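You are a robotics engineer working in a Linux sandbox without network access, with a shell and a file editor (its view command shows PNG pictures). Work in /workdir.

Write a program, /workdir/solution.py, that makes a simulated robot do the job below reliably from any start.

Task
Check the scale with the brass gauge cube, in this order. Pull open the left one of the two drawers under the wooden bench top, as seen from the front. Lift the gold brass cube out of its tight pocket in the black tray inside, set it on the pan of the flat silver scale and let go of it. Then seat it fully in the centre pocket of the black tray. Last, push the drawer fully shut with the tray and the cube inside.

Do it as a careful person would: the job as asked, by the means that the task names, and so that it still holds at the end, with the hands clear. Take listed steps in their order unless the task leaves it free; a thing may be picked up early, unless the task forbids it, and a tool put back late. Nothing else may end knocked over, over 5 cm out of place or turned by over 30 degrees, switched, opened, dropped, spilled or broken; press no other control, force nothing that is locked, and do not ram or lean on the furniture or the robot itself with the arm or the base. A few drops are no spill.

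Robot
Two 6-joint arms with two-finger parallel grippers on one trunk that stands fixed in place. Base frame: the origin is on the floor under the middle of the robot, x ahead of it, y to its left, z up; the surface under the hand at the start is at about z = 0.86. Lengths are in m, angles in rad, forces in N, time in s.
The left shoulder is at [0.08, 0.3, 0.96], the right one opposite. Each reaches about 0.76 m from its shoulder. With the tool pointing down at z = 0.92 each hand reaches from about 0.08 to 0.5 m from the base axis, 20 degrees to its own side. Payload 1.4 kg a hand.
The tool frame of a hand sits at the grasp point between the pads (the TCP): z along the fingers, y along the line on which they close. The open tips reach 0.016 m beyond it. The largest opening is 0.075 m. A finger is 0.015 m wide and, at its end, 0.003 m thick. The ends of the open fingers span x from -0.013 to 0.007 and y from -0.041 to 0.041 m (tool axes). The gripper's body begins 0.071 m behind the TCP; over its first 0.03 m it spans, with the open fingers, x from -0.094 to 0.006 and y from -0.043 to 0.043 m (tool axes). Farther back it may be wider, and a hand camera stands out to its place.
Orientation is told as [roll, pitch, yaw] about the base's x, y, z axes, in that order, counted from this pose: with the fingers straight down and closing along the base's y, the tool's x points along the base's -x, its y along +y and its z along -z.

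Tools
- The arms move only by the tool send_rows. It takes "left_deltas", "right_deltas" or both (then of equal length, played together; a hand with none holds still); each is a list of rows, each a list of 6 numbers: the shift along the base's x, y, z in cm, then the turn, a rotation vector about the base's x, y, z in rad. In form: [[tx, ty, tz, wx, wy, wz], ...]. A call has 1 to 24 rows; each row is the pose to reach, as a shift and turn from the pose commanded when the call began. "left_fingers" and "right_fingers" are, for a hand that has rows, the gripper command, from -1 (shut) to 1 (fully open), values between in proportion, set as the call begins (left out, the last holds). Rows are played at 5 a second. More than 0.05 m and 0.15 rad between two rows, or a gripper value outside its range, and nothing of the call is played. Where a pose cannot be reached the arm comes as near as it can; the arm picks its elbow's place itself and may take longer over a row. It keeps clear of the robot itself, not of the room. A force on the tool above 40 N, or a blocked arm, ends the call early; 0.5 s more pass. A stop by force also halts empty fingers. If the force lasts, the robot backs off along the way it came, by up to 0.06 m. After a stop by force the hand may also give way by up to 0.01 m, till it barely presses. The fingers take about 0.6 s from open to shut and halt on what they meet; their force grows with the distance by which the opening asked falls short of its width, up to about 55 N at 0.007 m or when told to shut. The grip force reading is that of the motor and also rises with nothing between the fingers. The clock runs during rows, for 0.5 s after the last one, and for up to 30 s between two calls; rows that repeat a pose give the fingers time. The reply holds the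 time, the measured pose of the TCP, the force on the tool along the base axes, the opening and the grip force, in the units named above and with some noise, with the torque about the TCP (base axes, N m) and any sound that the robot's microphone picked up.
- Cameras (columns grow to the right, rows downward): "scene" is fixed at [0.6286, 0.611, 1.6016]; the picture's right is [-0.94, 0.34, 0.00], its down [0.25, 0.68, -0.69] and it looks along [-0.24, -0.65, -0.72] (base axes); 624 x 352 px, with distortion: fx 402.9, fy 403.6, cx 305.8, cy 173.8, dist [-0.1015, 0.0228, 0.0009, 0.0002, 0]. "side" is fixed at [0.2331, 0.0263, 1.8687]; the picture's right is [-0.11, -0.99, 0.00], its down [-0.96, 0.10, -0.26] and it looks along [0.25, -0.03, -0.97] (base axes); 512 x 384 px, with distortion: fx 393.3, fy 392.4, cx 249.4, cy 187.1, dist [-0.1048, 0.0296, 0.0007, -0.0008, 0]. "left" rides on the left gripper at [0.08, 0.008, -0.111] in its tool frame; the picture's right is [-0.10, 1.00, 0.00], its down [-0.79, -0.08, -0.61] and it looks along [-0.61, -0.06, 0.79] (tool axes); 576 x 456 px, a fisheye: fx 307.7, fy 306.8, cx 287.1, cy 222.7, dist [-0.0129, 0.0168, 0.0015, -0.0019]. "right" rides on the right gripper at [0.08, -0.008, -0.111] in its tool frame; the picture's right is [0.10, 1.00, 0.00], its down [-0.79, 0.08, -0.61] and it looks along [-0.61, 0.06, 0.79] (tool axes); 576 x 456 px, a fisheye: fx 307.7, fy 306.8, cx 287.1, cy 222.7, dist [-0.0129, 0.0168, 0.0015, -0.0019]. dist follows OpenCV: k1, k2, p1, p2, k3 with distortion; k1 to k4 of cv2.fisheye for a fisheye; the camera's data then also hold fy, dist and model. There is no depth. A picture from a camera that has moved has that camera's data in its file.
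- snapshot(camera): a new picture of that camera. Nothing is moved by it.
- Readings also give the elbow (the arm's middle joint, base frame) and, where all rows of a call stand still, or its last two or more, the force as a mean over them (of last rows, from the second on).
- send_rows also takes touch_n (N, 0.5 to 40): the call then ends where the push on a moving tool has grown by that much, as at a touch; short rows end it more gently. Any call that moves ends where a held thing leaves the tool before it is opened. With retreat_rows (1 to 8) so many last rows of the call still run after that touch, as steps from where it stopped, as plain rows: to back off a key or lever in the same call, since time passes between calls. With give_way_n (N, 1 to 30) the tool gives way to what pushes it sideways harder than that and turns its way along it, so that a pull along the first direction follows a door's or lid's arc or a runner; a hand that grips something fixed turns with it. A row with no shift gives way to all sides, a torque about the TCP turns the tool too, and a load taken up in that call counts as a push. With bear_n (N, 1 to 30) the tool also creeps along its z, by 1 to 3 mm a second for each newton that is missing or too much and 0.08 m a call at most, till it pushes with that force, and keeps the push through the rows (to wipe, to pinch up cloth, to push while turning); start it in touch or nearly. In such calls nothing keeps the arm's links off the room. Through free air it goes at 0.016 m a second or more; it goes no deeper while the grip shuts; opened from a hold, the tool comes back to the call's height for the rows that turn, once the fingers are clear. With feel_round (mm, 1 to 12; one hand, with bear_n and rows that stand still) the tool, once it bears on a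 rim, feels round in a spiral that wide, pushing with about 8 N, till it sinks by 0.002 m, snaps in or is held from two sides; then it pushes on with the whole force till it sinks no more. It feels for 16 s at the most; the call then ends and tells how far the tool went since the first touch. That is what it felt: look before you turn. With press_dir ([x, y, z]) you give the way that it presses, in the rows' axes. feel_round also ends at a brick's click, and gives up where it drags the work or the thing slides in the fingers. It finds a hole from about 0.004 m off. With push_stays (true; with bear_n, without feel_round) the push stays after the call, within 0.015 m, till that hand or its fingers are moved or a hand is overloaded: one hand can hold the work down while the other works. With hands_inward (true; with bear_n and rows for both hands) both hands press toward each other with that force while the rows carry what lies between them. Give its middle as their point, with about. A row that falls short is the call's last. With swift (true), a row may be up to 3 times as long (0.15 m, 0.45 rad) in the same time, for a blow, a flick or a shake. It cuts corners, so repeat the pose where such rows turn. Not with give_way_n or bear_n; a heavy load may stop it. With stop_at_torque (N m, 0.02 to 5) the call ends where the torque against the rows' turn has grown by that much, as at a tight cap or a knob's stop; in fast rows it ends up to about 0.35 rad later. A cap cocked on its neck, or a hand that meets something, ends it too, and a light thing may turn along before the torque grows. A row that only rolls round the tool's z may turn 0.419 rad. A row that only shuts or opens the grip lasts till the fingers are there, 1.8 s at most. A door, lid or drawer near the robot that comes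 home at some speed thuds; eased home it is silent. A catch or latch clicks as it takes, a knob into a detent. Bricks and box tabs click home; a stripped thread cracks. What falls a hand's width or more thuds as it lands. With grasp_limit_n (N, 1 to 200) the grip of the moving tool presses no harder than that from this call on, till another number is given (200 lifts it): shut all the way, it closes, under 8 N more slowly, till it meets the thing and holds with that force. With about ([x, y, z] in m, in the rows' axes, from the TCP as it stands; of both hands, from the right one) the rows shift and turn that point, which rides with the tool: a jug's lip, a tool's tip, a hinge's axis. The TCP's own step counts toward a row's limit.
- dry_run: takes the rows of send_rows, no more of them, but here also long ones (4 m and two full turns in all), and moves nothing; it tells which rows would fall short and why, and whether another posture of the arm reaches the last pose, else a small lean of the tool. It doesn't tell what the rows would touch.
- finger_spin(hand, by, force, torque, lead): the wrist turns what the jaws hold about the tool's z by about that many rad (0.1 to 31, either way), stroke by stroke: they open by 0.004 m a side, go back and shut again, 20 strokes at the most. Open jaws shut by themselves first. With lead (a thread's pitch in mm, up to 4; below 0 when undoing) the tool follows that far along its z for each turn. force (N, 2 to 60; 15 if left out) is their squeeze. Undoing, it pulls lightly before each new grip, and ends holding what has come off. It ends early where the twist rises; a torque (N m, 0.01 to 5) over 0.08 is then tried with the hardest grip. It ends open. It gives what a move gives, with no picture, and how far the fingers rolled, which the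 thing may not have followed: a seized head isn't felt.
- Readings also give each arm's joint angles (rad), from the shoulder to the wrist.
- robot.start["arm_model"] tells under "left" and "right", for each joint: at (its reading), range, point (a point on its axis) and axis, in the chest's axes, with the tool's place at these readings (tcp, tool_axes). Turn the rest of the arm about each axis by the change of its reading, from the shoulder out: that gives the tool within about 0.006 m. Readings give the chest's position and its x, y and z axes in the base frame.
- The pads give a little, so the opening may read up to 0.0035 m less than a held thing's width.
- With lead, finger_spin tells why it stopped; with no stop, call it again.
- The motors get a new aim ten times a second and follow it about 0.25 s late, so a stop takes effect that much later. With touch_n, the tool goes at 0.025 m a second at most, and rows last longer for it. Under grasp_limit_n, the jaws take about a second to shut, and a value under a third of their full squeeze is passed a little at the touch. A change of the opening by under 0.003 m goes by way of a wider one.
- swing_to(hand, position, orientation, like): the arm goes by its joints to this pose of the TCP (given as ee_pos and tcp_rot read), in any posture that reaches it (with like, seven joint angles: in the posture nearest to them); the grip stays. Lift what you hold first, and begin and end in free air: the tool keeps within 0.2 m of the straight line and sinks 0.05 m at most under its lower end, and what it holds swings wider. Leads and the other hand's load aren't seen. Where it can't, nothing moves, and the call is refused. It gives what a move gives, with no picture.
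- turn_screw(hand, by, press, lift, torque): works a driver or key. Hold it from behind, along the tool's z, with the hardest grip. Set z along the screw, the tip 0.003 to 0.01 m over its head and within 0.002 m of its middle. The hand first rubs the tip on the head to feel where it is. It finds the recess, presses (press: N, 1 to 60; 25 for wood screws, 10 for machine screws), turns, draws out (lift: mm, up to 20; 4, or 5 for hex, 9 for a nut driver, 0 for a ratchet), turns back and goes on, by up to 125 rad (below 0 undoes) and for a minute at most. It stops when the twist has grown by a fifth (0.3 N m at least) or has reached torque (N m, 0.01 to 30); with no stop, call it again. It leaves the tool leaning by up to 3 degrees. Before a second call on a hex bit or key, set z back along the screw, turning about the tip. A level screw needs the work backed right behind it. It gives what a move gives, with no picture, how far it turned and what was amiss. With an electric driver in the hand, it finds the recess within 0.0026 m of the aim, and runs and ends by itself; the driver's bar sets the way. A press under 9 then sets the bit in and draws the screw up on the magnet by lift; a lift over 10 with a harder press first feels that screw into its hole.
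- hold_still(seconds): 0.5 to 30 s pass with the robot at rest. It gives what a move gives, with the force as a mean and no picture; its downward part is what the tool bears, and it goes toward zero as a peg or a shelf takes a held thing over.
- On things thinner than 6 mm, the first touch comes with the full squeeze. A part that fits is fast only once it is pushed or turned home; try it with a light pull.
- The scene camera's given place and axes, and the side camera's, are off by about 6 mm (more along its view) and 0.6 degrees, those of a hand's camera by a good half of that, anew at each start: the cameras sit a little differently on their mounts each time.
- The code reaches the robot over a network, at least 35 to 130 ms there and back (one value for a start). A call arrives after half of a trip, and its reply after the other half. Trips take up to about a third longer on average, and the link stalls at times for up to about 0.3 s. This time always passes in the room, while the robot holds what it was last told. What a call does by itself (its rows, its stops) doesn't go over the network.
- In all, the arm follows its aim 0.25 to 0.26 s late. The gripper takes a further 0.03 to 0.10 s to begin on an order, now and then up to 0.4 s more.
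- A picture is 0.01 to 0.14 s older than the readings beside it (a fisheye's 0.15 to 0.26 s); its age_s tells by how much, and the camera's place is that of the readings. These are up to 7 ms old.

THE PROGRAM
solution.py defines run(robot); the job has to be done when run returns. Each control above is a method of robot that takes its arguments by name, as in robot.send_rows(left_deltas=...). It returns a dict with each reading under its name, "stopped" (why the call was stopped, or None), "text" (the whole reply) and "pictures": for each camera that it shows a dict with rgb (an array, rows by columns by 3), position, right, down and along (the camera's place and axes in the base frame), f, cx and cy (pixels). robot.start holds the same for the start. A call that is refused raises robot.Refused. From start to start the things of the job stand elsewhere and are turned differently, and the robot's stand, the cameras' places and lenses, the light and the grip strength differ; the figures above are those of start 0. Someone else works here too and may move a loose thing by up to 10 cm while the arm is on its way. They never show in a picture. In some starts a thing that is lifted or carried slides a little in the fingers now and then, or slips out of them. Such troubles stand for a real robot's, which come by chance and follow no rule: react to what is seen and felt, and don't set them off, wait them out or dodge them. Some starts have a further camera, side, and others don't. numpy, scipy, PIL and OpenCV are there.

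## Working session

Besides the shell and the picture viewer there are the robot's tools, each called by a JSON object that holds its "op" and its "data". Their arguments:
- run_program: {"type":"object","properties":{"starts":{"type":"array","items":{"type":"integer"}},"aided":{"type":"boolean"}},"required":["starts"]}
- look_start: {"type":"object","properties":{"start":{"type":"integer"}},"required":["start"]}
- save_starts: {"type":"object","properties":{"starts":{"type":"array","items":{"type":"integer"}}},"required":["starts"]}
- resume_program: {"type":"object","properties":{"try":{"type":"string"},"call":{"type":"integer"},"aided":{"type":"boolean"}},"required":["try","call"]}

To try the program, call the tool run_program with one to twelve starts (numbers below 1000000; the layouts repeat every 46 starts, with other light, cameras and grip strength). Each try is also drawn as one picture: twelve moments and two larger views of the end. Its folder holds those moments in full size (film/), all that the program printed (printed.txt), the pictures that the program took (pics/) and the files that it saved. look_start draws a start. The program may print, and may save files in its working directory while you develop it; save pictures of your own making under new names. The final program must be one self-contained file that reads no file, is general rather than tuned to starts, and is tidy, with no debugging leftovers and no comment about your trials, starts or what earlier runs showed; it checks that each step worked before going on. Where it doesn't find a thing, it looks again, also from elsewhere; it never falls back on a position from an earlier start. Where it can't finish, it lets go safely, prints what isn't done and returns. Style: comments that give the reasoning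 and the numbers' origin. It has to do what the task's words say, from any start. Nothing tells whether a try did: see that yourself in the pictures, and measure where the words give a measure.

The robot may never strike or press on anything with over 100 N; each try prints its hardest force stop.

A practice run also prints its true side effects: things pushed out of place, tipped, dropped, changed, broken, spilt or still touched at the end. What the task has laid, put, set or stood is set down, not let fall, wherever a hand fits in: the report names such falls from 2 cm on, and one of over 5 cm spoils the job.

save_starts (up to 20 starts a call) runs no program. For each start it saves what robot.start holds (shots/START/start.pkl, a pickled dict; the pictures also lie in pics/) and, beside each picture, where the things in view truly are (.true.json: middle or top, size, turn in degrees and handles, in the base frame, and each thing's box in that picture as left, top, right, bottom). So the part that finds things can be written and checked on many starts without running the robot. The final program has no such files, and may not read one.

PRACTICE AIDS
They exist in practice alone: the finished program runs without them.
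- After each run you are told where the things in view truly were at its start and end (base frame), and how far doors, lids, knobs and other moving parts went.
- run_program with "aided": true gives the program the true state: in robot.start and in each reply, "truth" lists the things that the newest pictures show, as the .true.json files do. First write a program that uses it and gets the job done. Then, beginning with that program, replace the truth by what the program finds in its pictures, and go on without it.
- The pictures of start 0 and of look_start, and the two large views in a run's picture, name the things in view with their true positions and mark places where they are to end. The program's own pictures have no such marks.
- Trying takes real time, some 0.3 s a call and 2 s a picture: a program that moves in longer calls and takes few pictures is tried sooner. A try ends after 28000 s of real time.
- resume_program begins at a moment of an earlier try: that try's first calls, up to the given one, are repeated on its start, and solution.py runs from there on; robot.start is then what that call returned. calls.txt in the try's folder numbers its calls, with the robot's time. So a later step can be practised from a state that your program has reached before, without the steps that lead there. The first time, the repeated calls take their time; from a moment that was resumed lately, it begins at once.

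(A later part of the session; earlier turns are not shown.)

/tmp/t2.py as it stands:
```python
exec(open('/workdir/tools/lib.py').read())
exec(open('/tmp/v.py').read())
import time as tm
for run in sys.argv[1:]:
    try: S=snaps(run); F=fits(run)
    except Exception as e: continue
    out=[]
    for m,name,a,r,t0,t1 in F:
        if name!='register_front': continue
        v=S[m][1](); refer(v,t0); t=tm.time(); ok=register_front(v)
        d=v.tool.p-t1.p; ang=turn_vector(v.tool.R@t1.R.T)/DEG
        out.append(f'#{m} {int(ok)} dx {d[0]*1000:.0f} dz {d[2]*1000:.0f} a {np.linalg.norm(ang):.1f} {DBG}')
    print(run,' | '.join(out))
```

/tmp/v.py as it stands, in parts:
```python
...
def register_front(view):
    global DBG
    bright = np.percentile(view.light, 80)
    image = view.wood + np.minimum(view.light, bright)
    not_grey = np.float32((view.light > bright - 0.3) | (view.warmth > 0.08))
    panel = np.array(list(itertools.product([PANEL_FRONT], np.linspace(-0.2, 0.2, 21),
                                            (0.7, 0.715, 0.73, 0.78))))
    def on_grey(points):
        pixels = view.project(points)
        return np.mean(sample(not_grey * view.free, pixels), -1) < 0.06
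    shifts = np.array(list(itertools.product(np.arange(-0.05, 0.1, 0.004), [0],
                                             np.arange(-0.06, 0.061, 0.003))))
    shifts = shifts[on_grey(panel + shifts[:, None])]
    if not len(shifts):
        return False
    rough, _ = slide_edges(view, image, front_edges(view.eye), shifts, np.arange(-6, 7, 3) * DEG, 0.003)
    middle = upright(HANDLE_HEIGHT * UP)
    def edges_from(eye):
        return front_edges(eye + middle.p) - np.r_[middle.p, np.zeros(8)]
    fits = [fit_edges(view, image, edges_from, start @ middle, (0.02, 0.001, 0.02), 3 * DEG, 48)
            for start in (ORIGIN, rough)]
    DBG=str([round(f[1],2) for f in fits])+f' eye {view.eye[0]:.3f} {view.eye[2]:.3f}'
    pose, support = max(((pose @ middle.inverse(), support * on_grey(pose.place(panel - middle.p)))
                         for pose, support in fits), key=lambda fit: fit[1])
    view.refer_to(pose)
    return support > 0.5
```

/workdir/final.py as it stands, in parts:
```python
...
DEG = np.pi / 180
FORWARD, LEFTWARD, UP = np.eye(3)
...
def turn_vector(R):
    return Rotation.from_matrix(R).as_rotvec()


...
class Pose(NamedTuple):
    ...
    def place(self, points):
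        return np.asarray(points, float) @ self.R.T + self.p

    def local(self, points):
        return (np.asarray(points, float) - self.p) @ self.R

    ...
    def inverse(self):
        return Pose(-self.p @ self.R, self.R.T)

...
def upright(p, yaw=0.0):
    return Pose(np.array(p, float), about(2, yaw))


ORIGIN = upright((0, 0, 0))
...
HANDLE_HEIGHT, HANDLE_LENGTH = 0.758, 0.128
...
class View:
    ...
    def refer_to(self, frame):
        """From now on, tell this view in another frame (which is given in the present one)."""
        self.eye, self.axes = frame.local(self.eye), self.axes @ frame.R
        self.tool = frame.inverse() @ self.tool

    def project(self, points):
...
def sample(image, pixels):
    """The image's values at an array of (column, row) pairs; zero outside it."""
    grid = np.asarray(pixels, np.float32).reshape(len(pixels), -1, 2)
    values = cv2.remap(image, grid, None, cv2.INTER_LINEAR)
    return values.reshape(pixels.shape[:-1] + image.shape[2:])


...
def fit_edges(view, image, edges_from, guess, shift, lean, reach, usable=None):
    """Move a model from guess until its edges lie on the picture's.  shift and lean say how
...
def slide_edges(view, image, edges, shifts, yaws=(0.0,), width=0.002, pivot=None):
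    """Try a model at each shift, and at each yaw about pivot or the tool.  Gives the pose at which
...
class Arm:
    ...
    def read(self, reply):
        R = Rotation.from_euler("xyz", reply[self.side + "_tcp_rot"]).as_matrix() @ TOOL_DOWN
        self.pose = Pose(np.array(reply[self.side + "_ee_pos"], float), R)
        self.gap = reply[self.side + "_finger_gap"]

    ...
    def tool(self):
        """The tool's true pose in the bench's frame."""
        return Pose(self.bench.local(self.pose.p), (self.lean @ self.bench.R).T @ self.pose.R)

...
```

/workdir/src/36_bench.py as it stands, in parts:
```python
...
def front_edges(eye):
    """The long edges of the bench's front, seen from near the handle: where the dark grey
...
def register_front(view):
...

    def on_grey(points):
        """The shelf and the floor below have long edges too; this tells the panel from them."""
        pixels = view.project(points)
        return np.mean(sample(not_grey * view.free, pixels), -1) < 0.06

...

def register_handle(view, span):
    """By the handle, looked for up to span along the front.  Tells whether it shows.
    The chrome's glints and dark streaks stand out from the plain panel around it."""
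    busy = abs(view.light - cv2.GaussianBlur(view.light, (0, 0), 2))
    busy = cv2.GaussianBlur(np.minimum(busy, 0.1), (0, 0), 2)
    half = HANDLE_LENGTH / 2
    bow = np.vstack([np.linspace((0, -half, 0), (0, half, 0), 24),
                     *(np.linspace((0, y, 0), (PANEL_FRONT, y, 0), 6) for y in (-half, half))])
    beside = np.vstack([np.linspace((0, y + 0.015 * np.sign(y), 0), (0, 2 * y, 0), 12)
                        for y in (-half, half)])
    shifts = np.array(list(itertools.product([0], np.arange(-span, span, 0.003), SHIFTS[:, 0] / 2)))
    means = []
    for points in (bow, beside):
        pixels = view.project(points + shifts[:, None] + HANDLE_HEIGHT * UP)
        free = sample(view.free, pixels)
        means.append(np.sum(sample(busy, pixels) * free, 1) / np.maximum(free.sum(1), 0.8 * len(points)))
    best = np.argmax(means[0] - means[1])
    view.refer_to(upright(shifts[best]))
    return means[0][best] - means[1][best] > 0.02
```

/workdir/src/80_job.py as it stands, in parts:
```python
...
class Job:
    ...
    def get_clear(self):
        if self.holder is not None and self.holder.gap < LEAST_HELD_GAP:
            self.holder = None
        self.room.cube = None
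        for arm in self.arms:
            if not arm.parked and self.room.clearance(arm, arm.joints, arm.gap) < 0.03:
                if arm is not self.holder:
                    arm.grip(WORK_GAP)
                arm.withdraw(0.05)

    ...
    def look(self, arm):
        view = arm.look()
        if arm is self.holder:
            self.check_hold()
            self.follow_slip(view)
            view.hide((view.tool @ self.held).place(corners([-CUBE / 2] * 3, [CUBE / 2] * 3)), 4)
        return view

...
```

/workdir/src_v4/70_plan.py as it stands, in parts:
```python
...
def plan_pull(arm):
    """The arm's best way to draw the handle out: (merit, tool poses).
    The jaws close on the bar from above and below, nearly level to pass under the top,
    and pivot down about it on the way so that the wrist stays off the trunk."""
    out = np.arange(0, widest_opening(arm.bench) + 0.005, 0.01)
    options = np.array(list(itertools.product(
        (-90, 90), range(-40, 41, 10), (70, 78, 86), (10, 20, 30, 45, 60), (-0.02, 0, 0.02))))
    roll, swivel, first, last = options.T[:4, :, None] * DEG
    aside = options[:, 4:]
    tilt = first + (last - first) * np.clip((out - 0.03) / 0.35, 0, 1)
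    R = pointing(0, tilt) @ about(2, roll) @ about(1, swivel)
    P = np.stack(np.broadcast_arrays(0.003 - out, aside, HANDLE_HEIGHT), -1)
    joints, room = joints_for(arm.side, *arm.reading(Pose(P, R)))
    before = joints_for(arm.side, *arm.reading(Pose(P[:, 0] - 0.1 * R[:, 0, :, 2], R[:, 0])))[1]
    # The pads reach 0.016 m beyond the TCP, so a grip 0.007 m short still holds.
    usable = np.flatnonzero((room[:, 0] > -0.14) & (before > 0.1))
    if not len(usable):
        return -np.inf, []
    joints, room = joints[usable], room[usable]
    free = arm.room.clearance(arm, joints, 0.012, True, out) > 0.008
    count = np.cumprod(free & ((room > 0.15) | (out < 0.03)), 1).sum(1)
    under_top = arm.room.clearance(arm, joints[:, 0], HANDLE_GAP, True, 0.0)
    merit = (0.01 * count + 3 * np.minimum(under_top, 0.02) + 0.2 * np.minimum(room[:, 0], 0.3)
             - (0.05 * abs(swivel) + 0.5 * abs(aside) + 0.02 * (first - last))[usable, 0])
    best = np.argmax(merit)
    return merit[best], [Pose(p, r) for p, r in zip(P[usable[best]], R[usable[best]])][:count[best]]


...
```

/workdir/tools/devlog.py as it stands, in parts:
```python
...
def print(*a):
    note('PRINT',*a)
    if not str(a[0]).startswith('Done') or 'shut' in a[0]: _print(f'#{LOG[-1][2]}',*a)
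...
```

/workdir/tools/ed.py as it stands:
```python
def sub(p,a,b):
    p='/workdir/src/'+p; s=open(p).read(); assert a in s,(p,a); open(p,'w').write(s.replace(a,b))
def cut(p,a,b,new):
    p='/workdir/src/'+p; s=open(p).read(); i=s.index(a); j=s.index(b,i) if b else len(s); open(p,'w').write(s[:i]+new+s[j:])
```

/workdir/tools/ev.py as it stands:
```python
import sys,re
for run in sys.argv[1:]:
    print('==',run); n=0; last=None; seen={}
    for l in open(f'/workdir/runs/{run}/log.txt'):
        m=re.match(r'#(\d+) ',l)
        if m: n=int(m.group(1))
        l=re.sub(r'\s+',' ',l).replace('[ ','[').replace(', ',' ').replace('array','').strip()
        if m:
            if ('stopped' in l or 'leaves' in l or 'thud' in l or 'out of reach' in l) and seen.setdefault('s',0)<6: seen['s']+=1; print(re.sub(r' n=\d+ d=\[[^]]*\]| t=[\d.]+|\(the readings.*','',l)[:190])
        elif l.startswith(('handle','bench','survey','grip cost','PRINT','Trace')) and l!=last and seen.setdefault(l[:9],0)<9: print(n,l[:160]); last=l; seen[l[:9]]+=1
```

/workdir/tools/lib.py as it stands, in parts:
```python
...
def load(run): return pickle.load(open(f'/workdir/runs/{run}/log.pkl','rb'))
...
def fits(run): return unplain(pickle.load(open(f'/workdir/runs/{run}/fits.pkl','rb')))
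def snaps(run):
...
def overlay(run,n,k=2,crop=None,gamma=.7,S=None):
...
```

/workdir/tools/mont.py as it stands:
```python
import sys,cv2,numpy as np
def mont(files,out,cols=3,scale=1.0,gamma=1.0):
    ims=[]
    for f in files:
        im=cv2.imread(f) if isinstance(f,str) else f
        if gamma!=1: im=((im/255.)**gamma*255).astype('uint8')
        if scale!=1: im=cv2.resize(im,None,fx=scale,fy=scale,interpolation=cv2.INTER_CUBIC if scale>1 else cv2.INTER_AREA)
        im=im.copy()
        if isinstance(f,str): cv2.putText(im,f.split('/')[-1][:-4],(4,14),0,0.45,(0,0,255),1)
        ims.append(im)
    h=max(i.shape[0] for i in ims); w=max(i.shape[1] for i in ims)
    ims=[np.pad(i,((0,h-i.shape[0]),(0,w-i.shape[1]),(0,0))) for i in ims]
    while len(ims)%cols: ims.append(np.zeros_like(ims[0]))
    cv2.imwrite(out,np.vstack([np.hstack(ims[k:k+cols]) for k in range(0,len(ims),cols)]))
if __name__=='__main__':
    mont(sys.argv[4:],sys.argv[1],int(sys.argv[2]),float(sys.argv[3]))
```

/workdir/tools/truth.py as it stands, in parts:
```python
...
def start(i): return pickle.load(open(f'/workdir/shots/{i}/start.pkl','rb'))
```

{"op": "run_program", "data": {"starts": [3,15,2,0,4,10,20,18], "aided": true}}

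```text
start 3: the program ran to its end; ended at 294 s after 194 calls; force stops 0; side effects: none; picture: runs/023_start3/film.png
truly, at the start (base frame, m): left inspection bench drawer middle [0.819, -0.016, 0.737], slid to 0.0 (shut 0.0, open 0.445); parts scale pan top [0.768, -0.2, 0.878], turned -90.0 degrees; blue cube tray middle [0.74, 0.05, 0.865], turned -90.0 degrees
truly, at the end (base frame, m): left inspection bench drawer middle [0.819, -0.016, 0.737], slid to -0.0 (shut 0.0, open 0.445); parts scale pan top [0.768, -0.2, 0.878], turned -90.0 degrees
truly, parts that move: left inspection bench drawer slides from 0 (shut) to 445 (open) mm: 0 at the start, 0 to 368.2 on the way, -0 at the end; parts scale tare button slides from 0 (shut) to 2 (open) mm: -0 at the start, -0 to -0 on the way, -0 at the end; press ram slides from 0 (shut) to 38 (open) mm: -0 at the start, -0 to -0 on the way, -0 at the end; press lever turns from 0 (shut) to 90 (open) degrees: -0 at the start, -0 to -0 on the way, -0 at the end
#193 Done: shut the drawer.

start 15: the program ran to its end; ended at 14 s after 14 calls; force stops 0; side effects: none; picture: runs/023_start15/film.png
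truly, at the start (base frame, m): left inspection bench drawer middle [0.886, -0.131, 0.737], slid to 0.0 (shut 0.0, open 0.445); parts scale pan top [0.72, -0.225, 0.878], turned -135.0 degrees; hand brush middle [0.353, -0.467, 0.899], turned -132.0 degrees; parts scale tare button middle [0.607, -0.19, 0.879], slid to -0.0 (shut 0.0, open 0.002)
truly, at the end (base frame, m): left inspection bench drawer middle [0.886, -0.131, 0.737], slid to 0.0 (shut 0.0, open 0.445); parts scale pan top [0.72, -0.225, 0.878], turned -135.0 degrees; hand brush middle [0.353, -0.467, 0.899], turned -132.0 degrees; microfibre cloth middle [0.166, -0.777, 0.863]; right inspection bench drawer middle [0.386, -0.632, 0.737], slid to 0.0 (shut 0.0, open 0.445); inspection card middle [0.573, -0.601, 0.86], turned -131.0 degrees
truly, parts that move: left inspection bench drawer slides from 0 (shut) to 445 (open) mm: 0 at the start, 0 to 0 on the way, 0 at the end; parts scale tare button slides from 0 (shut) to 2 (open) mm: -0 at the start, -0 to -0 on the way, -0 at the end; right inspection bench drawer slides from 0 (shut) to 445 (open) mm: 0 at the start, 0 to 0 on the way, 0 at the end
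#3 Setback: the handle is out of reach.
#6 Setback: the handle is out of reach.
#9 Setback: the handle is out of reach.
#12 Setback: the handle is out of reach.
#12 Not done, since the handle is out of reach: open the left drawer; set the cube on the scale; seat the cube in the centre pocket; shut the drawer.

start 2: the program ran to its end; ended at 946 s after 752 calls; force stops 0; side effects: sample tray was pushed out of place; picture: runs/023_start2/film.png
truly, at the start (base frame, m): left inspection bench drawer middle [0.78, -0.308, 0.737], slid to 0.0 (shut 0.0, open 0.445); parts scale pan top [0.614, -0.402, 0.878], turned -135.0 degrees; parts scale tare button middle [0.501, -0.367, 0.879], slid to -0.0 (shut 0.0, open 0.002); parts scale middle [0.601, -0.389, 0.869], turned -135.0 degrees; hand brush middle [0.247, -0.644, 0.899], turned -132.0 degrees
truly, at the end (base frame, m): left inspection bench drawer middle [0.78, -0.308, 0.737], slid to -0.0 (shut 0.0, open 0.445); parts scale pan top [0.614, -0.402, 0.878], turned -135.0 degrees; hand brush middle [0.247, -0.644, 0.899], turned -132.0 degrees; parts scale tare button middle [0.501, -0.367, 0.879], slid to -0.0 (shut 0.0, open 0.002); parts scale middle [0.601, -0.389, 0.869], turned -135.0 degrees
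truly, parts that move: left inspection bench drawer slides from 0 (shut) to 445 (open) mm: 0 at the start, 0 to 342.9 on the way, -0 at the end; parts scale tare button slides from 0 (shut) to 2 (open) mm: -0 at the start, -0 to -0 on the way, -0 at the end; press ram slides from 0 (shut) to 38 (open) mm: -0 at the start, -0 to -0 on the way, -0 at the end; press lever turns from 0 (shut) to 90 (open) degrees: -0 at the start, -0 to -0 on the way, -0 at the end
#695 Setback: the tray has been moved.
#751 Done: shut the drawer.

start 0: the program ran to its end; ended at 383 s after 252 calls; force stops 1, the hardest at 45 N; side effects: none; picture: runs/023_start0/film.png
truly, at the start (base frame, m): left inspection bench drawer middle [0.851, -0.167, 0.737], slid to 0.0 (shut 0.0, open 0.445); parts scale pan top [0.684, -0.26, 0.878], turned -135.0 degrees; parts scale tare button middle [0.572, -0.226, 0.879], slid to -0.0 (shut 0.0, open 0.002); hand brush middle [0.318, -0.502, 0.899], turned -132.0 degrees; parts scale middle [0.672, -0.247, 0.869], turned -135.0 degrees; inspection card middle [0.537, -0.636, 0.86], turned -131.0 degrees; right inspection bench drawer middle [0.35, -0.667, 0.737], slid to 0.0 (shut 0.0, open 0.445)
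truly, at the end (base frame, m): left inspection bench drawer middle [0.851, -0.167, 0.737], slid to -0.0 (shut 0.0, open 0.445); brass cube middle [0.81, -0.344, 0.727], turned 45.0 degrees; parts scale pan top [0.684, -0.26, 0.878], turned -135.0 degrees; hand brush middle [0.318, -0.502, 0.899], turned -132.0 degrees; inspection card middle [0.537, -0.636, 0.86], turned -131.0 degrees; right inspection bench drawer middle [0.35, -0.667, 0.737], slid to 0.0 (shut 0.0, open 0.445)
truly, parts that move: left inspection bench drawer slides from 0 (shut) to 445 (open) mm: 0 at the start, 0 to 435.9 on the way, -0 at the end; parts scale tare button slides from 0 (shut) to 2 (open) mm: -0 at the start, -0 to -0 on the way, -0 at the end; right inspection bench drawer slides from 0 (shut) to 445 (open) mm: 0 at the start, 0 to 0 on the way, 0 at the end; press ram slides from 0 (shut) to 38 (open) mm: -0 at the start, -0 to -0 on the way, -0 at the end; press lever turns from 0 (shut) to 90 (open) degrees: -0 at the start, -0 to -0 on the way, -0 at the end
#29 Setback: the tray has been moved.
#251 Done: shut the drawer.

start 4: the program ran to its end; ended at 227 s after 149 calls; force stops 0; side effects: none; picture: runs/023_start4/film.png
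truly, at the start (base frame, m): left inspection bench drawer middle [0.78, -0.237, 0.737], slid to 0.0 (shut 0.0, open 0.445); parts scale pan top [0.614, -0.331, 0.878], turned -135.0 degrees; hand brush middle [0.247, -0.573, 0.899], turned -132.0 degrees; parts scale tare button middle [0.501, -0.296, 0.879], slid to -0.0 (shut 0.0, open 0.002); inspection card middle [0.467, -0.707, 0.86], turned -131.0 degrees; right inspection bench drawer middle [0.28, -0.738, 0.737], slid to 0.0 (shut 0.0, open 0.445); parts scale middle [0.601, -0.318, 0.869], turned -135.0 degrees; reject dish middle [0.396, -0.863, 0.881], turned -135.0 degrees
truly, at the end (base frame, m): left inspection bench drawer middle [0.78, -0.237, 0.737], slid to -0.0 (shut 0.0, open 0.445); brass cube middle [0.715, -0.273, 0.727], turned 137.0 degrees; parts scale pan top [0.614, -0.331, 0.878], turned -135.0 degrees; hand brush middle [0.247, -0.573, 0.899], turned -132.0 degrees; parts scale tare button middle [0.501, -0.296, 0.879], slid to -0.0 (shut 0.0, open 0.002); inspection card middle [0.467, -0.707, 0.86], turned -131.0 degrees; parts scale middle [0.601, -0.318, 0.869], turned -135.0 degrees
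truly, parts that move: left inspection bench drawer slides from 0 (shut) to 445 (open) mm: 0 at the start, 0 to 344.7 on the way, -0 at the end; parts scale tare button slides from 0 (shut) to 2 (open) mm: -0 at the start, -0 to -0 on the way, -0 at the end; right inspection bench drawer slides from 0 (shut) to 445 (open) mm: 0 at the start, 0 to 0 on the way, 0 at the end; press ram slides from 0 (shut) to 38 (open) mm: -0 at the start, -0 to -0 on the way, -0 at the end; press lever turns from 0 (shut) to 90 (open) degrees: -0 at the start, -0 to -0 on the way, -0 at the end
#148 Done: shut the drawer.

start 10: the program ran to its end; ended at 373 s after 243 calls; force stops 7, the hardest at 40 N; side effects: none; picture: runs/023_start10/film.png
truly, at the start (base frame, m): left inspection bench drawer middle [0.819, 0.084, 0.737], slid to 0.0 (shut 0.0, open 0.445); parts scale pan top [0.768, -0.1, 0.878], turned -90.0 degrees; parts scale tare button middle [0.664, -0.155, 0.879], slid to -0.0 (shut 0.0, open 0.002); hand brush middle [0.68, -0.53, 0.899], turned -87.0 degrees; parts scale middle [0.75, -0.1, 0.869], turned -90.0 degrees
truly, at the end (base frame, m): left inspection bench drawer middle [0.819, 0.084, 0.737], slid to -0.0 (shut 0.0, open 0.445); brass cube middle [0.794, 0.065, 0.727], turned 179.0 degrees; parts scale pan top [0.768, -0.1, 0.878], turned -90.0 degrees
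truly, parts that move: left inspection bench drawer slides from 0 (shut) to 445 (open) mm: 0 at the start, 0 to 342.5 on the way, -0 at the end; parts scale tare button slides from 0 (shut) to 2 (open) mm: -0 at the start, -0 to -0 on the way, -0 at the end; press ram slides from 0 (shut) to 38 (open) mm: -0 at the start, -0 to -0 on the way, -0 at the end; press lever turns from 0 (shut) to 90 (open) degrees: -0 at the start, -0 to -0 on the way, -0 at the end
#46 Setback: the hand was stopped on its way with the cube.
#55 Setback: the hand was stopped on its way with the cube.
#63 Setback: the hand was stopped on its way with the cube.
#72 Setback: the hand was stopped on its way with the cube.
#81 Setback: the hand was stopped on its way with the cube.
#91 Setback: the hand was stopped on its way with the cube.
#100 Setback: the hand was stopped on its way with the cube.
#139 Setback: the cube has slipped out of the fingers.
#185 Setback: the cube is not where it was.
#242 Done: shut the drawer.

start 20: the program ran to its end; ended at 68 s after 31 calls; force stops 0; side effects: none; picture: runs/023_start20/film.png
truly, at the start (base frame, m): left inspection bench drawer middle [0.851, -0.237, 0.737], slid to 0.0 (shut 0.0, open 0.445); parts scale pan top [0.684, -0.331, 0.878], turned -135.0 degrees; hand brush middle [0.318, -0.573, 0.899], turned -132.0 degrees; right inspection bench drawer middle [0.35, -0.738, 0.737], slid to 0.0 (shut 0.0, open 0.445); inspection card middle [0.537, -0.707, 0.86], turned -131.0 degrees; parts scale tare button middle [0.572, -0.296, 0.879], slid to -0.0 (shut 0.0, open 0.002); microfibre cloth middle [0.131, -0.883, 0.863]
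truly, at the end (base frame, m): left inspection bench drawer middle [0.851, -0.237, 0.737], slid to 0.0 (shut 0.0, open 0.445); parts scale pan top [0.684, -0.331, 0.878], turned -135.0 degrees; hand brush middle [0.318, -0.573, 0.899], turned -132.0 degrees; parts scale tare button middle [0.572, -0.296, 0.879], slid to -0.0 (shut 0.0, open 0.002)
truly, parts that move: left inspection bench drawer slides from 0 (shut) to 445 (open) mm: 0 at the start, 0 to 0 on the way, 0 at the end; right inspection bench drawer slides from 0 (shut) to 445 (open) mm: 0 at the start, 0 to 0 on the way, 0 at the end; parts scale tare button slides from 0 (shut) to 2 (open) mm: -0 at the start, -0 to -0 on the way, -0 at the end; press ram slides from 0 (shut) to 38 (open) mm: -0 at the start, -0 to -0 on the way, -0 at the end
#10 Setback: the handle does not show.
#21 Setback: the handle does not show.
#25 Setback: the handle is out of reach.
#29 Setback: the handle is out of reach.
#29 Not done, since the handle is out of reach: open the left drawer; set the cube on the scale; seat the cube in the centre pocket; shut the drawer.

start 18: the program ran to its end; ended at 310 s after 196 calls; force stops 0; side effects: none; picture: runs/023_start18/film.png
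truly, at the start (base frame, m): left inspection bench drawer middle [0.816, -0.131, 0.737], slid to 0.0 (shut 0.0, open 0.445); parts scale pan top [0.649, -0.225, 0.878], turned -135.0 degrees; parts scale tare button middle [0.537, -0.19, 0.879], slid to -0.0 (shut 0.0, open 0.002); hand brush middle [0.283, -0.467, 0.899], turned -132.0 degrees; parts scale middle [0.636, -0.212, 0.869], turned -135.0 degrees; inspection card middle [0.502, -0.601, 0.86], turned -131.0 degrees; right inspection bench drawer middle [0.315, -0.632, 0.737], slid to 0.0 (shut 0.0, open 0.445)
truly, at the end (base frame, m): left inspection bench drawer middle [0.816, -0.131, 0.737], slid to -0.0 (shut 0.0, open 0.445); brass cube middle [0.753, -0.157, 0.727], turned 134.0 degrees; parts scale pan top [0.649, -0.225, 0.878], turned -135.0 degrees; hand brush middle [0.283, -0.467, 0.899], turned -132.0 degrees; inspection card middle [0.502, -0.601, 0.86], turned -131.0 degrees; right inspection bench drawer middle [0.315, -0.632, 0.737], slid to 0.0 (shut 0.0, open 0.445); reject dish middle [0.431, -0.757, 0.881], turned -135.0 degrees; parts scale tare button middle [0.537, -0.19, 0.879], slid to -0.0 (shut 0.0, open 0.002); microfibre cloth middle [0.096, -0.777, 0.863]
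truly, parts that move: left inspection bench drawer slides from 0 (shut) to 445 (open) mm: 0 at the start, 0 to 405.7 on the way, -0 at the end; parts scale tare button slides from 0 (shut) to 2 (open) mm: -0 at the start, -0 to -0 on the way, -0 at the end; right inspection bench drawer slides from 0 (shut) to 445 (open) mm: 0 at the start, 0 to 0 on the way, 0 at the end; press ram slides from 0 (shut) to 38 (open) mm: -0 at the start, -0 to -0 on the way, -0 at the end; press lever turns from 0 (shut) to 90 (open) degrees: -0 at the start, -0 to -0 on the way, -0 at the end
#195 Done: shut the drawer.
```

```bash
cd /workdir; python3 tools/ev.py 023_start{15,20,10,0} | cut -c1-175 | head -80; for s in 3 2 0 4 10 18; do grep TRUE runs/023_start$s/log.txt | tail -1 | cut -c1-120; done
```

```text
== 023_start15
3 bench err [-4. -99. 0.] yaw 0.5 lean [0. 0. 0.]
3 PRINT Setback: the handle is out of reach.
6 bench err [-4. -99. 0.] yaw 0.5 lean [0. 0. 0.]
6 PRINT Setback: the handle is out of reach.
9 bench err [-4. -99. 0.] yaw 0.5 lean [0. 0. 0.]
9 PRINT Setback: the handle is out of reach.
12 bench err [-4. -99. 0.] yaw 0.5 lean [0. 0. 0.]
12 PRINT Setback: the handle is out of reach.
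12 PRINT Not done since the handle is out of reach: open the left drawer; set the cube on the scale; seat the cube in the centre pocket; shut the drawer.
== 023_start20
3 bench err [1. -83. 0.] yaw 0.5 lean [0. 0. 0.]
7 handle err [3. 0. -21.] yaw 0.5 lean [3.5 -5.2 -1.3]
10 PRINT Setback: the handle does not show.
14 bench err [1. -71. 0.] yaw 0.5 lean [0. 0. 0.]
18 handle err [9. 6. -26.] yaw 0.5 lean [4.6 -4.2 -0.3]
21 PRINT Setback: the handle does not show.
25 bench err [1. -84. 0.] yaw 0.5 lean [0. 0. 0.]
25 PRINT Setback: the handle is out of reach.
29 bench err [1. -92. 0.] yaw 0.5 lean [0. 0. 0.]
29 PRINT Setback: the handle is out of reach.
29 PRINT Not done since the handle is out of reach: open the left drawer; set the cube on the scale; seat the cube in the centre pocket; shut the drawer.
== 023_start10
4 bench err [10. -16. 0.] yaw 0.0 lean [0. 0. 0.]
7 handle err [-0. -6. 13.] yaw 0.0 lean [1.9 -0.2 0.2]
10 handle err [-21. -6. 12.] yaw 0.0 lean [1.6 3.4 -0.4]
18 PRINT Done: open the left drawer.
20 survey opening 0.343 true 0.3425 tray (([-174.2 -23.7]) 1) scale None ['err [-15. -14. 4.] yaw 0.0 lean [0.9 4.7 -0.8]']
22 survey opening 0.343 true 0.3425 tray (([-174.2 -23.7]) 1) scale [127.8 -198.9] ['err [-13. -14. 4.] yaw 0.0 lean [2.3 4. 1.1]']
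22 grip cost 11.0 right heading 90 tilt 48 opening 0.343
#46 r settle<steer<set_down p=[0.6947 -0.1315 0.9114] F=[12.3 1.7 -1.5] gap=0.0244/39.1 stopped in row 3 (right hand): the force on the tool passed its limit at 40 N 
46 PRINT Setback: the hand was stopped on its way with the cube.
#55 r settle<steer<set_down p=[0.7134 -0.1387 0.927] F=[13.1 3.2 0.9] gap=0.0244/39.2 stopped in row 1 (right hand): the force on the tool passed its limit at 40 N 
#63 r settle<steer<set_down p=[0.7198 -0.1378 0.9351] F=[13.0 3.0 0.1] gap=0.0244/39.7 stopped in row 1 (right hand): the force on the tool passed its limit at 40 N 
#72 r settle<steer<set_down p=[0.7097 -0.1394 0.9279] F=[11.6 2.9 0.8] gap=0.0244/39.4 stopped in row 1 (right hand): the force on the tool passed its limit at 40 N 
#81 r settle<steer<set_down p=[0.7155 -0.1393 0.9151] F=[0.1 0.7 -1.8] gap=0.0244/38.3 stopped in row 2 (right hand): the force on the tool passed its limit at 40 N 
#91 r settle<steer<set_down p=[0.7227 -0.1388 0.9258] F=[10.2 2.2 0.6] gap=0.0244/39.1 stopped in row 1 (right hand): the force on the tool passed its limit at 40 N 
120 PRINT Done: set the cube on the scale.
120 grip cost 8.2 right heading 13 tilt 56 opening 0.343
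139 PRINT Setback: the cube has slipped out of the fingers.
141 survey opening 0.343 true 0.3425 tray (([-174.2 -23.7]) 1) scale [127.4 -195.1] ['err [-3. -20. -10.] yaw 0.0 lean [2.7 -2.4 -0.2]']
141 grip cost 16.2 right heading 42 tilt 60 opening 0.343
141 grip cost 13.0 right heading 42 tilt 60 opening 0.435
141 grip cost 20.6 right heading 42 tilt 60 opening 0.293
141 grip cost 39.5 right heading 42 tilt 60 opening 0.243
141 grip cost 16.2 right heading 42 tilt 60 opening 0.343
178 grip cost 0.6 left heading 66 tilt 8 opening 0.343
185 PRINT Setback: the cube is not where it was.
187 survey opening 0.342 true 0.3425 tray (([-171.9 -26.1]) 0) scale [127.4 -195.1] ['err [-13. -14. 2.] yaw 0.0 lean [1.2 5.1 -0.7]']
187 grip cost 3.9 left heading -18 tilt 20 opening 0.342
233 PRINT Done: seat the cube in the centre pocket.
242 PRINT Done: shut the drawer.
== 023_start0
5 bench err [-0. -6. 0.] yaw 1.0 lean [0. 0. 0.]
8 handle err [-4. 17. -26.] yaw 1.0 lean [-5.6 -3.1 -1.2]
10 handle err [-0. 21. -27.] yaw 1.0 lean [-5.8 -2.7 -0.4]
13 handle err [3. 23. -30.] yaw 1.0 lean [-3.7 -2.1 -1.7]
21 PRINT Done: open the left drawer.
24 survey opening 0.427 true 0.4359 tray (([-140.5 -153.5]) 0) scale None ['err [-2. 6. -6.] yaw 1.0 lean [-3. -0.9 2.3]']
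26 survey opening 0.427 true 0.4359 tray (([-140.5 -153.5]) 0) scale [130.2 -190.9] ['err [-13. 3. -12.] yaw 1.0 lean [-5.4 -0.6 0.3]']
26 grip cost 7.1 right heading -0 tilt 28 opening 0.427
29 PRINT Setback: the tray has been moved.
32 survey opening 0.427 true 0.4359 tray (([-141.7 -150.3]) -1) scale [130.2 -190.9] ['err [-0. 14. -2.] yaw 1.0 lean [-3.2 -2.2 3.4]']
32 grip cost 7.0 right heading -1 tilt 28 opening 0.427
65 PRINT Done: set the cube on the scale.
65 grip cost 4.8 right heading 45 tilt 40 opening 0.427
105 grip cost 1.5 left heading 79 tilt 16 opening 0.427
136 grip cost 0.9 right heading 69 tilt -8 opening 0.427
242 PRINT Done: seat the cube in the centre pocket.
#248 l press<shut_drawer p=[0.634 -0.1273 0.7548] F=[5.0 -4.3 -5.9] gap=0.0056/0.1 stopped in row 6 (left hand): the force on the tool passed its limit at 45 N 
251 PRINT Done: shut the drawer.
#184 snap right take_bearings<set_down TRUE cube rel [-1. -1. 12.] yaw 0.0 tilt 0
#743 snap right take_bearings<set_down TRUE cube rel [-0.7 -0.8 12. ] yaw 0.0 tilt 0
#241 snap right take_bearings<set_down TRUE cube rel [ 0.7 -0.7 12. ] yaw 0.0 tilt 0
#140 snap right take_bearings<set_down TRUE cube rel [ 0.  0. 12.] yaw 1.0 tilt 0
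#232 snap left take_bearings<set_down TRUE cube rel [-1.  1. 12.] yaw -1.0 tilt 0
#187 snap left take_bearings<set_down TRUE cube rel [-1.4  0.  12. ] yaw -1.0 tilt 0
```

```bash
cd /workdir; cat > /tmp/t3.py <<'E'
exec(open('/workdir/tools/lib.py').read())
ims=[overlay('023_start15',3,1),overlay('023_start20',3,1),overlay('023_start20',10,1)]
cv2.imwrite('/tmp/ov.png',np.hstack(ims))
for run in ('023_start15','023_start20','023_start4','023_start18'):
  for m,name,a,r,t0,t1 in fits(run):
    if m==3 or m==4: print(run,m,name,r if not isinstance(r,Pose) else '',(t1.p-t0.p).round(3),(turn_vector(t1.R@t0.R.T)/DEG).round(1))
E
python3 /tmp/t3.py
```

```text
023_start15 3 register_left_end True [-0.    -0.714  0.   ] [ 0. -0.  9.]
023_start15 3 register_handle True [ 0.     0.081 -0.008] [0. 0. 0.]
023_start15 4 register_top None [ 0.016 -0.     0.   ] [0.  0.  0.5]
023_start15 4 register_roughly  [-0.534  0.     0.   ] [ 0.   0.  44.5]
023_start20 3 register_left_end True [-0.    -0.559 -0.012] [ 0. -0.  8.]
023_start20 3 register_handle True [ 0.     0.042 -0.012] [0. 0. 0.]
023_start4 3 register_left_end True [ 0.    -0.365  0.024] [ 0.  0. -3.]
023_start4 3 register_handle True [ 0.    -0.    -0.003] [0. 0. 0.]
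023_start18 4 register_left_end True [-0.    -0.472 -0.006] [-0.  0. -2.]
023_start18 4 register_handle True [ 0.   -0.   -0.01] [0. 0. 0.]
```

View /tmp/ov.png

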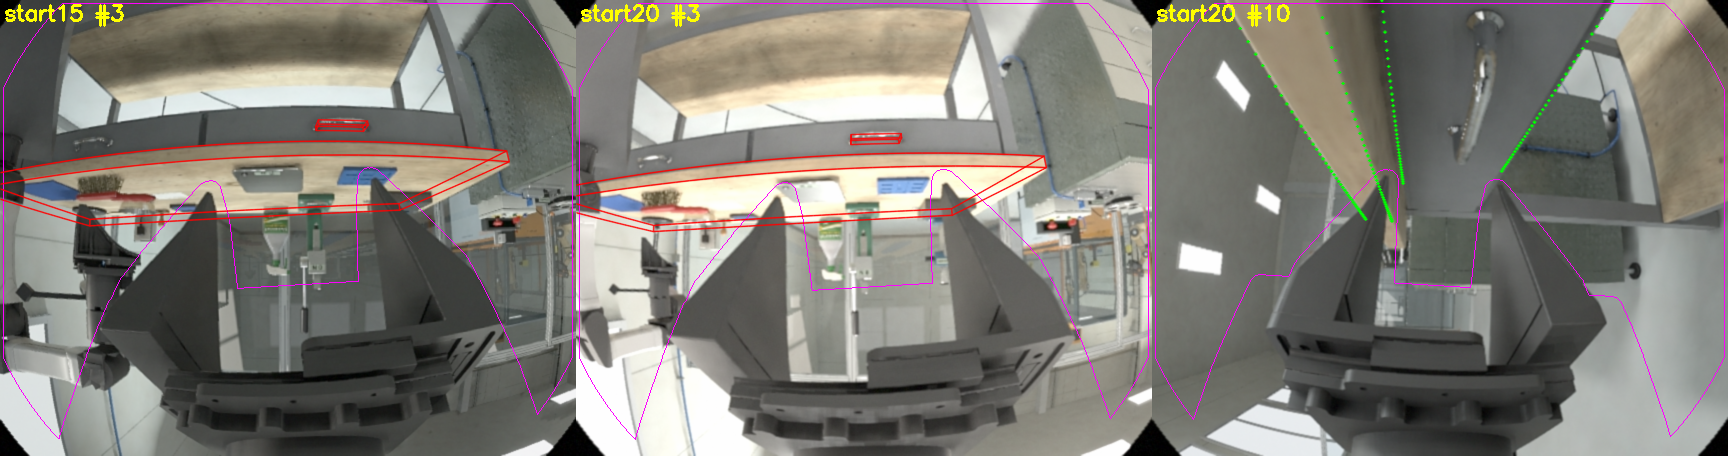

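```bash
cd /workdir; cat > /tmp/t3.py <<'E'
exec(open('/workdir/tools/lib.py').read())
import os
def true_bench(run):
    st=pickle.load(open(f'shots/{run.split("start")[1]}/start.pkl','rb')); import json
    for f in glob.glob(f'shots/{run.split("start")[1]}/pics/*.true.json'):
        J=json.load(open(f)); J=J if isinstance(J,list) else J.get('things',J)
        for d in J:
            if d['name']=='left inspection bench drawer':
                h=np.array(d['handles'][0] if not isinstance(d['handles'][0],dict) else d['handles'][0]['centre'],float); a=np.array(d['axis'],float)
                return upright([h[0],h[1],0],np.arctan2(-a[1],-a[0]))
for run in [f'014_start{s}' for s in (3,5,7,11,28)]+[f'023_start{s}' for s in (3,15,2,0,4,10,20,18)]:
    S=snaps(run); F=fits(run); B=true_bench(run)
    for i,(m,name,a,r,t0,t1) in enumerate(F):
        if name=='register_handle' and r and S[m][0].startswith('survey_bench'):
            v=S[m][1](); raw=v.tool; q=(raw@t1.inverse()).place([0,0,HANDLE_HEIGHT]); e=B.local(v.eye); d=B.local(q)-e
            hit=e+d*(0-e[0])/d[0]
            print(run,m,'yawcorr',round((B.local(raw.p)-t1.p)[1]*1000),'raw ray',round(hit[1]*1000),'raw point',round(B.local(q)[1]*1000),'eye',e.round(2)); break
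S=snaps('023_start20')
for m,name,a,r,t0,t1 in fits('023_start20'):
    if m in(7,10): print(m,name,r,(t1.p-t0.p).round(3),(turn_vector(t1.R@t0.R.T)/DEG).round(1))
E
python3 /tmp/t3.py; python3 - <<'E'
s=open('/tmp/v.py').read()
s=s.replace("DBG=str([round(f[1],2) for f in fits])","DBG=str([(round(f[1],2),round(float(np.mean(sample(not_grey*view.free,view.project(f[0].place(panel-middle.p))))),2)) for f in fits])")
open('/tmp/v.py','w').write(s)
E
python3 /tmp/t2.py 023_start20
```

```text
014_start3 4 yawcorr 103 raw ray 50 raw point 72 eye [-0.46  0.32  1.1 ]
014_start5 3 yawcorr -24 raw ray -9 raw point -11 eye [-0.51  0.27  1.1 ]
014_start7 4 yawcorr -22 raw ray -9 raw point -8 eye [-0.51 -0.03  1.1 ]
014_start11 4 yawcorr -62 raw ray -19 raw point -24 eye [-0.46  0.12  1.1 ]
014_start28 3 yawcorr 24 raw ray 8 raw point 24 eye [-0.46  0.42  1.1 ]
023_start3 4 yawcorr 93 raw ray 47 raw point 66 eye [-0.46  0.32  1.1 ]
023_start15 3 yawcorr 99 raw ray 13 raw point 18 eye [-0.66 -0.11  1.1 ]
023_start2 3 yawcorr 23 raw ray -9 raw point -7 eye [-0.71  0.1   1.1 ]
023_start0 5 yawcorr 6 raw ray 15 raw point 15 eye [-0.66 -0.06  1.1 ]
023_start4 3 yawcorr -19 raw ray 5 raw point 4 eye [-0.66  0.05  1.1 ]
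023_start10 4 yawcorr 16 raw ray 4 raw point 11 eye [-0.46  0.23  1.1 ]
023_start20 3 yawcorr 83 raw ray 7 raw point 7 eye [-0.71 -0.    1.1 ]
023_start18 4 yawcorr -12 raw ray 4 raw point 4 eye [-0.61 -0.05  1.1 ]
7 register_front True [ 0.002 -0.002 -0.022] [-6.2  1.2  1.3]
7 register_handle True [0.    0.09  0.001] [0. 0. 0.]
10 register_front False [0.005 0.    0.006] [-0.5 -3.8 -0. ]
023_start20 #7 1 dx -0 dz 0 a 0.1 [(0.83, 0.0), (0.75, 0.0)] eye -0.218 0.801 | #10 0 dx 0 dz 0 a 0.1 [(0.74, 0.11), (0.55, 0.15)] eye -0.107 0.779 | #18 1 dx -0 dz 0 a 0.0 [(0.78, 0.0), (0.8, 0.0)] eye -0.219 0.802 | #21 0 dx 0 dz -0 a 0.0 [(0.71, 0.09), (0.72, 0.1)] eye -0.106 0.777
```

```bash
cd /workdir; cat > /tmp/e.py <<'E'
exec(open('/workdir/tools/ed.py').read())
cut('36_bench.py','    def on_grey(points):','def register_handle','''    def astray(points):
        """The share of the panel's points that miss the dark grey.  The shelf and the floor
        below have long edges too; this tells the panel from them."""
        return np.mean(sample(not_grey * view.free, view.project(points)), -1)

    shifts = np.array(list(itertools.product(np.arange(-0.05, 0.1, 0.004), [0],
                                             np.arange(-0.06, 0.061, 0.003))))
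    shares = astray(panel + shifts[:, None])
    rough, _ = slide_edges(view, image, front_edges(view.eye), shifts[shares < shares.min() + 0.1],
                           np.arange(-6, 7, 3) * DEG, 0.003)
    middle = upright(HANDLE_HEIGHT * UP)

    def edges_from(eye):
        return front_edges(eye + middle.p) - np.r_[middle.p, np.zeros(8)]

    fits = [fit_edges(view, image, edges_from, start @ middle, (0.02, 0.001, 0.02), 3 * DEG, 48)
            for start in (ORIGIN, rough)]
    pose, merit = max(((pose @ middle.inverse(), support - astray(pose.place(panel - middle.p)))
                       for pose, support in fits), key=lambda fit: fit[1])
    view.refer_to(pose)
    return merit > 0.45


''')
sub('80_job.py','''                for arm in self.arms:
                    arm.bench = front @ upright((front.local(left.pose.p) - view.tool.p) * LEFTWARD)
                return
''','''                # The handle lies where the line of sight to it meets the front.
                reckoned = front.inverse() @ left.pose @ view.tool.inverse()
                eye, handle = reckoned.place([view.eye, HANDLE_HEIGHT * UP])
                along = eye[1] + (handle[1] - eye[1]) * eye[0] / (eye[0] - handle[0])
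                for arm in self.arms:
                    arm.bench = front @ upright(along * LEFTWARD)
                return
''')
sub('70_plan.py','''    # The pads reach 0.016 m beyond the TCP, so a grip 0.007 m short still holds.
    usable = np.flatnonzero((room[:, 0] > -0.14) & (before > 0.1))
''','''    # The pads reach 0.016 m beyond the TCP, so a grip 0.007 m short still holds.  If even that
    # seems out of reach, the nearest will do for a closer look.
    least = min(-0.14, room[:, 0].max() - 0.2)
    usable = np.flatnonzero((room[:, 0] > least) & (before > 0.1))
''')
E
python3 /tmp/e.py; echo "DBG=''" > /tmp/v.py;  python3 /tmp/t2.py 023_start{3,2,0,4,10,20,18} 014_start{3,5,7,11,28}; sed -n '/^#38 /,/^#48 /p' runs/023_start10/log.txt | cut -c1-220
```

```text
023_start3 #7 1 dx -1 dz -1 a 0.7  | #9 1 dx 0 dz 0 a 0.1  | #12 1 dx 0 dz 0 a 0.2 
023_start2 #6 1 dx -1 dz -1 a 0.3  | #8 1 dx 0 dz 0 a 0.2  | #10 1 dx 0 dz -0 a 0.1 
023_start0 #8 1 dx -0 dz 0 a 0.2  | #10 1 dx -0 dz -1 a 0.3  | #13 1 dx 0 dz -0 a 0.1 
023_start4 #6 1 dx -0 dz -0 a 0.1  | #8 1 dx -0 dz -0 a 0.4 
023_start10 #7 1 dx -12 dz 2 a 1.1  | #10 1 dx -0 dz -0 a 0.1 
023_start20 #7 1 dx -0 dz 0 a 0.1  | #10 1 dx 0 dz 0 a 0.1  | #18 1 dx -0 dz 0 a 0.0  | #21 1 dx 0 dz -0 a 0.0 
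023_start18 #7 1 dx -0 dz -0 a 0.3  | #10 1 dx -0 dz 0 a 0.2 
014_start3 #7 1 dx 1 dz 0 a 0.4  | #10 1 dx -0 dz -0 a 0.1  | #15 1 dx -30 dz -15 a 8.3  | #25 1 dx 6 dz -1 a 2.2  | #27 1 dx 0 dz 0 a 0.1 
014_start5 #6 1 dx -0 dz -0 a 0.1  | #9 1 dx 0 dz -0 a 0.0 
014_start7 #7 1 dx 1 dz 1 a 0.6  | #10 1 dx -0 dz -0 a 0.1 
014_start11 #7 1 dx -17 dz -11 a 5.2  | #9 1 dx 15 dz -3 a 1.5  | #12 1 dx 1 dz 0 a 0.3 
014_start28 #7 1 dx -1 dz -1 a 0.4  | #9 1 dx -1 dz -0 a 0.4  | #12 1 dx 0 dz 0 a 0.1 
#38 t=72.0 r bend<lift<pick n=2 d=[2.1 1.4 6.2] p=[0.4065, 0.0357, 0.7618] F=[3.6, 2.1, -5.9] gap=0.0244/39.3  
#39 t=73.1 r pick n=3 d=[ 0.  0. 20.] p=[0.4068, 0.0361, 0.7824] F=[2.0, 1.0, -4.6] gap=0.0244/39.2  
#40 t=74.7 r withdraw<pick n=5 d=[ -0.9 -19.7  40.5] p=[0.4089, 0.0194, 0.825] F=[2.9, 3.4, -3.9] gap=0.0244/39.3  
#41 snap right pick TRUE cube rel [-38. -54.  83.] yaw 0.0 tilt 1
   in hand [13.6  2.3  9.6] tilt 55.3 change [ 5.9 -0.8 -2.1] [0.  7.2 0. ] 
#42 t=81.2 r travel<set_down n=17 d=[ 261.3 -162.2  181.8] p=[0.667, -0.1393, 1.0095] F=[-14.9, -2.7, -7.3] gap=0.0244/38.5  
#43 snap right take_bearings<set_down TRUE cube rel [-101.  -40.  103.] yaw 27.0 tilt 3
   bearings drift [11.7  0.1  1.3] lean [ 2.  -2.5  1.9]  held [-108.1  -42.7  105.8] yaw 27.4 lean [4.5 0.3]
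#44 t=84.4 r settle<set_down n=7 d=[ 36.9  10.8 -47.9] p=[0.7071, -0.1305, 0.9665] F=[-9.0, -1.3, -2.4] gap=0.0244/38.7  
#45 snap right take_bearings<steer<set_down TRUE cube rel [-84. -38.  17.] yaw 29.0 tilt 3
   bearings drift [0. 0. 0.] lean [ 2.  -2.5  1.9] UNSEEN held [-66.6 -32.4  69.3] yaw 29.2 lean [1.8 1.4]
#46 t=86.3 r settle<steer<set_down n=4 d=[  5.    9.4 -34.5] p=[0.6947, -0.1315, 0.9114] F=[12.3, 1.7, -1.5] gap=0.0244/39.1 stopped in row 3 (right hand): the force on the tool passed its limit at 40 N (the readings are
PRINT Setback: the hand was stopped on its way with the cube.
#47 t=88.1 r withdraw<get_clear n=6 d=[-17.5 -10.8  45.6] p=[0.678, -0.1392, 0.954] F=[15.2, 2.8, 0.3] gap=0.0244/39.1  
#48 t=90.8 r travel<set_down n=3 d=[ 1.1 -7.  61.4] p=[0.6795, -0.1497, 1.025] F=[7.9, 1.4, 2.6] gap=0.0244/39.4  
```

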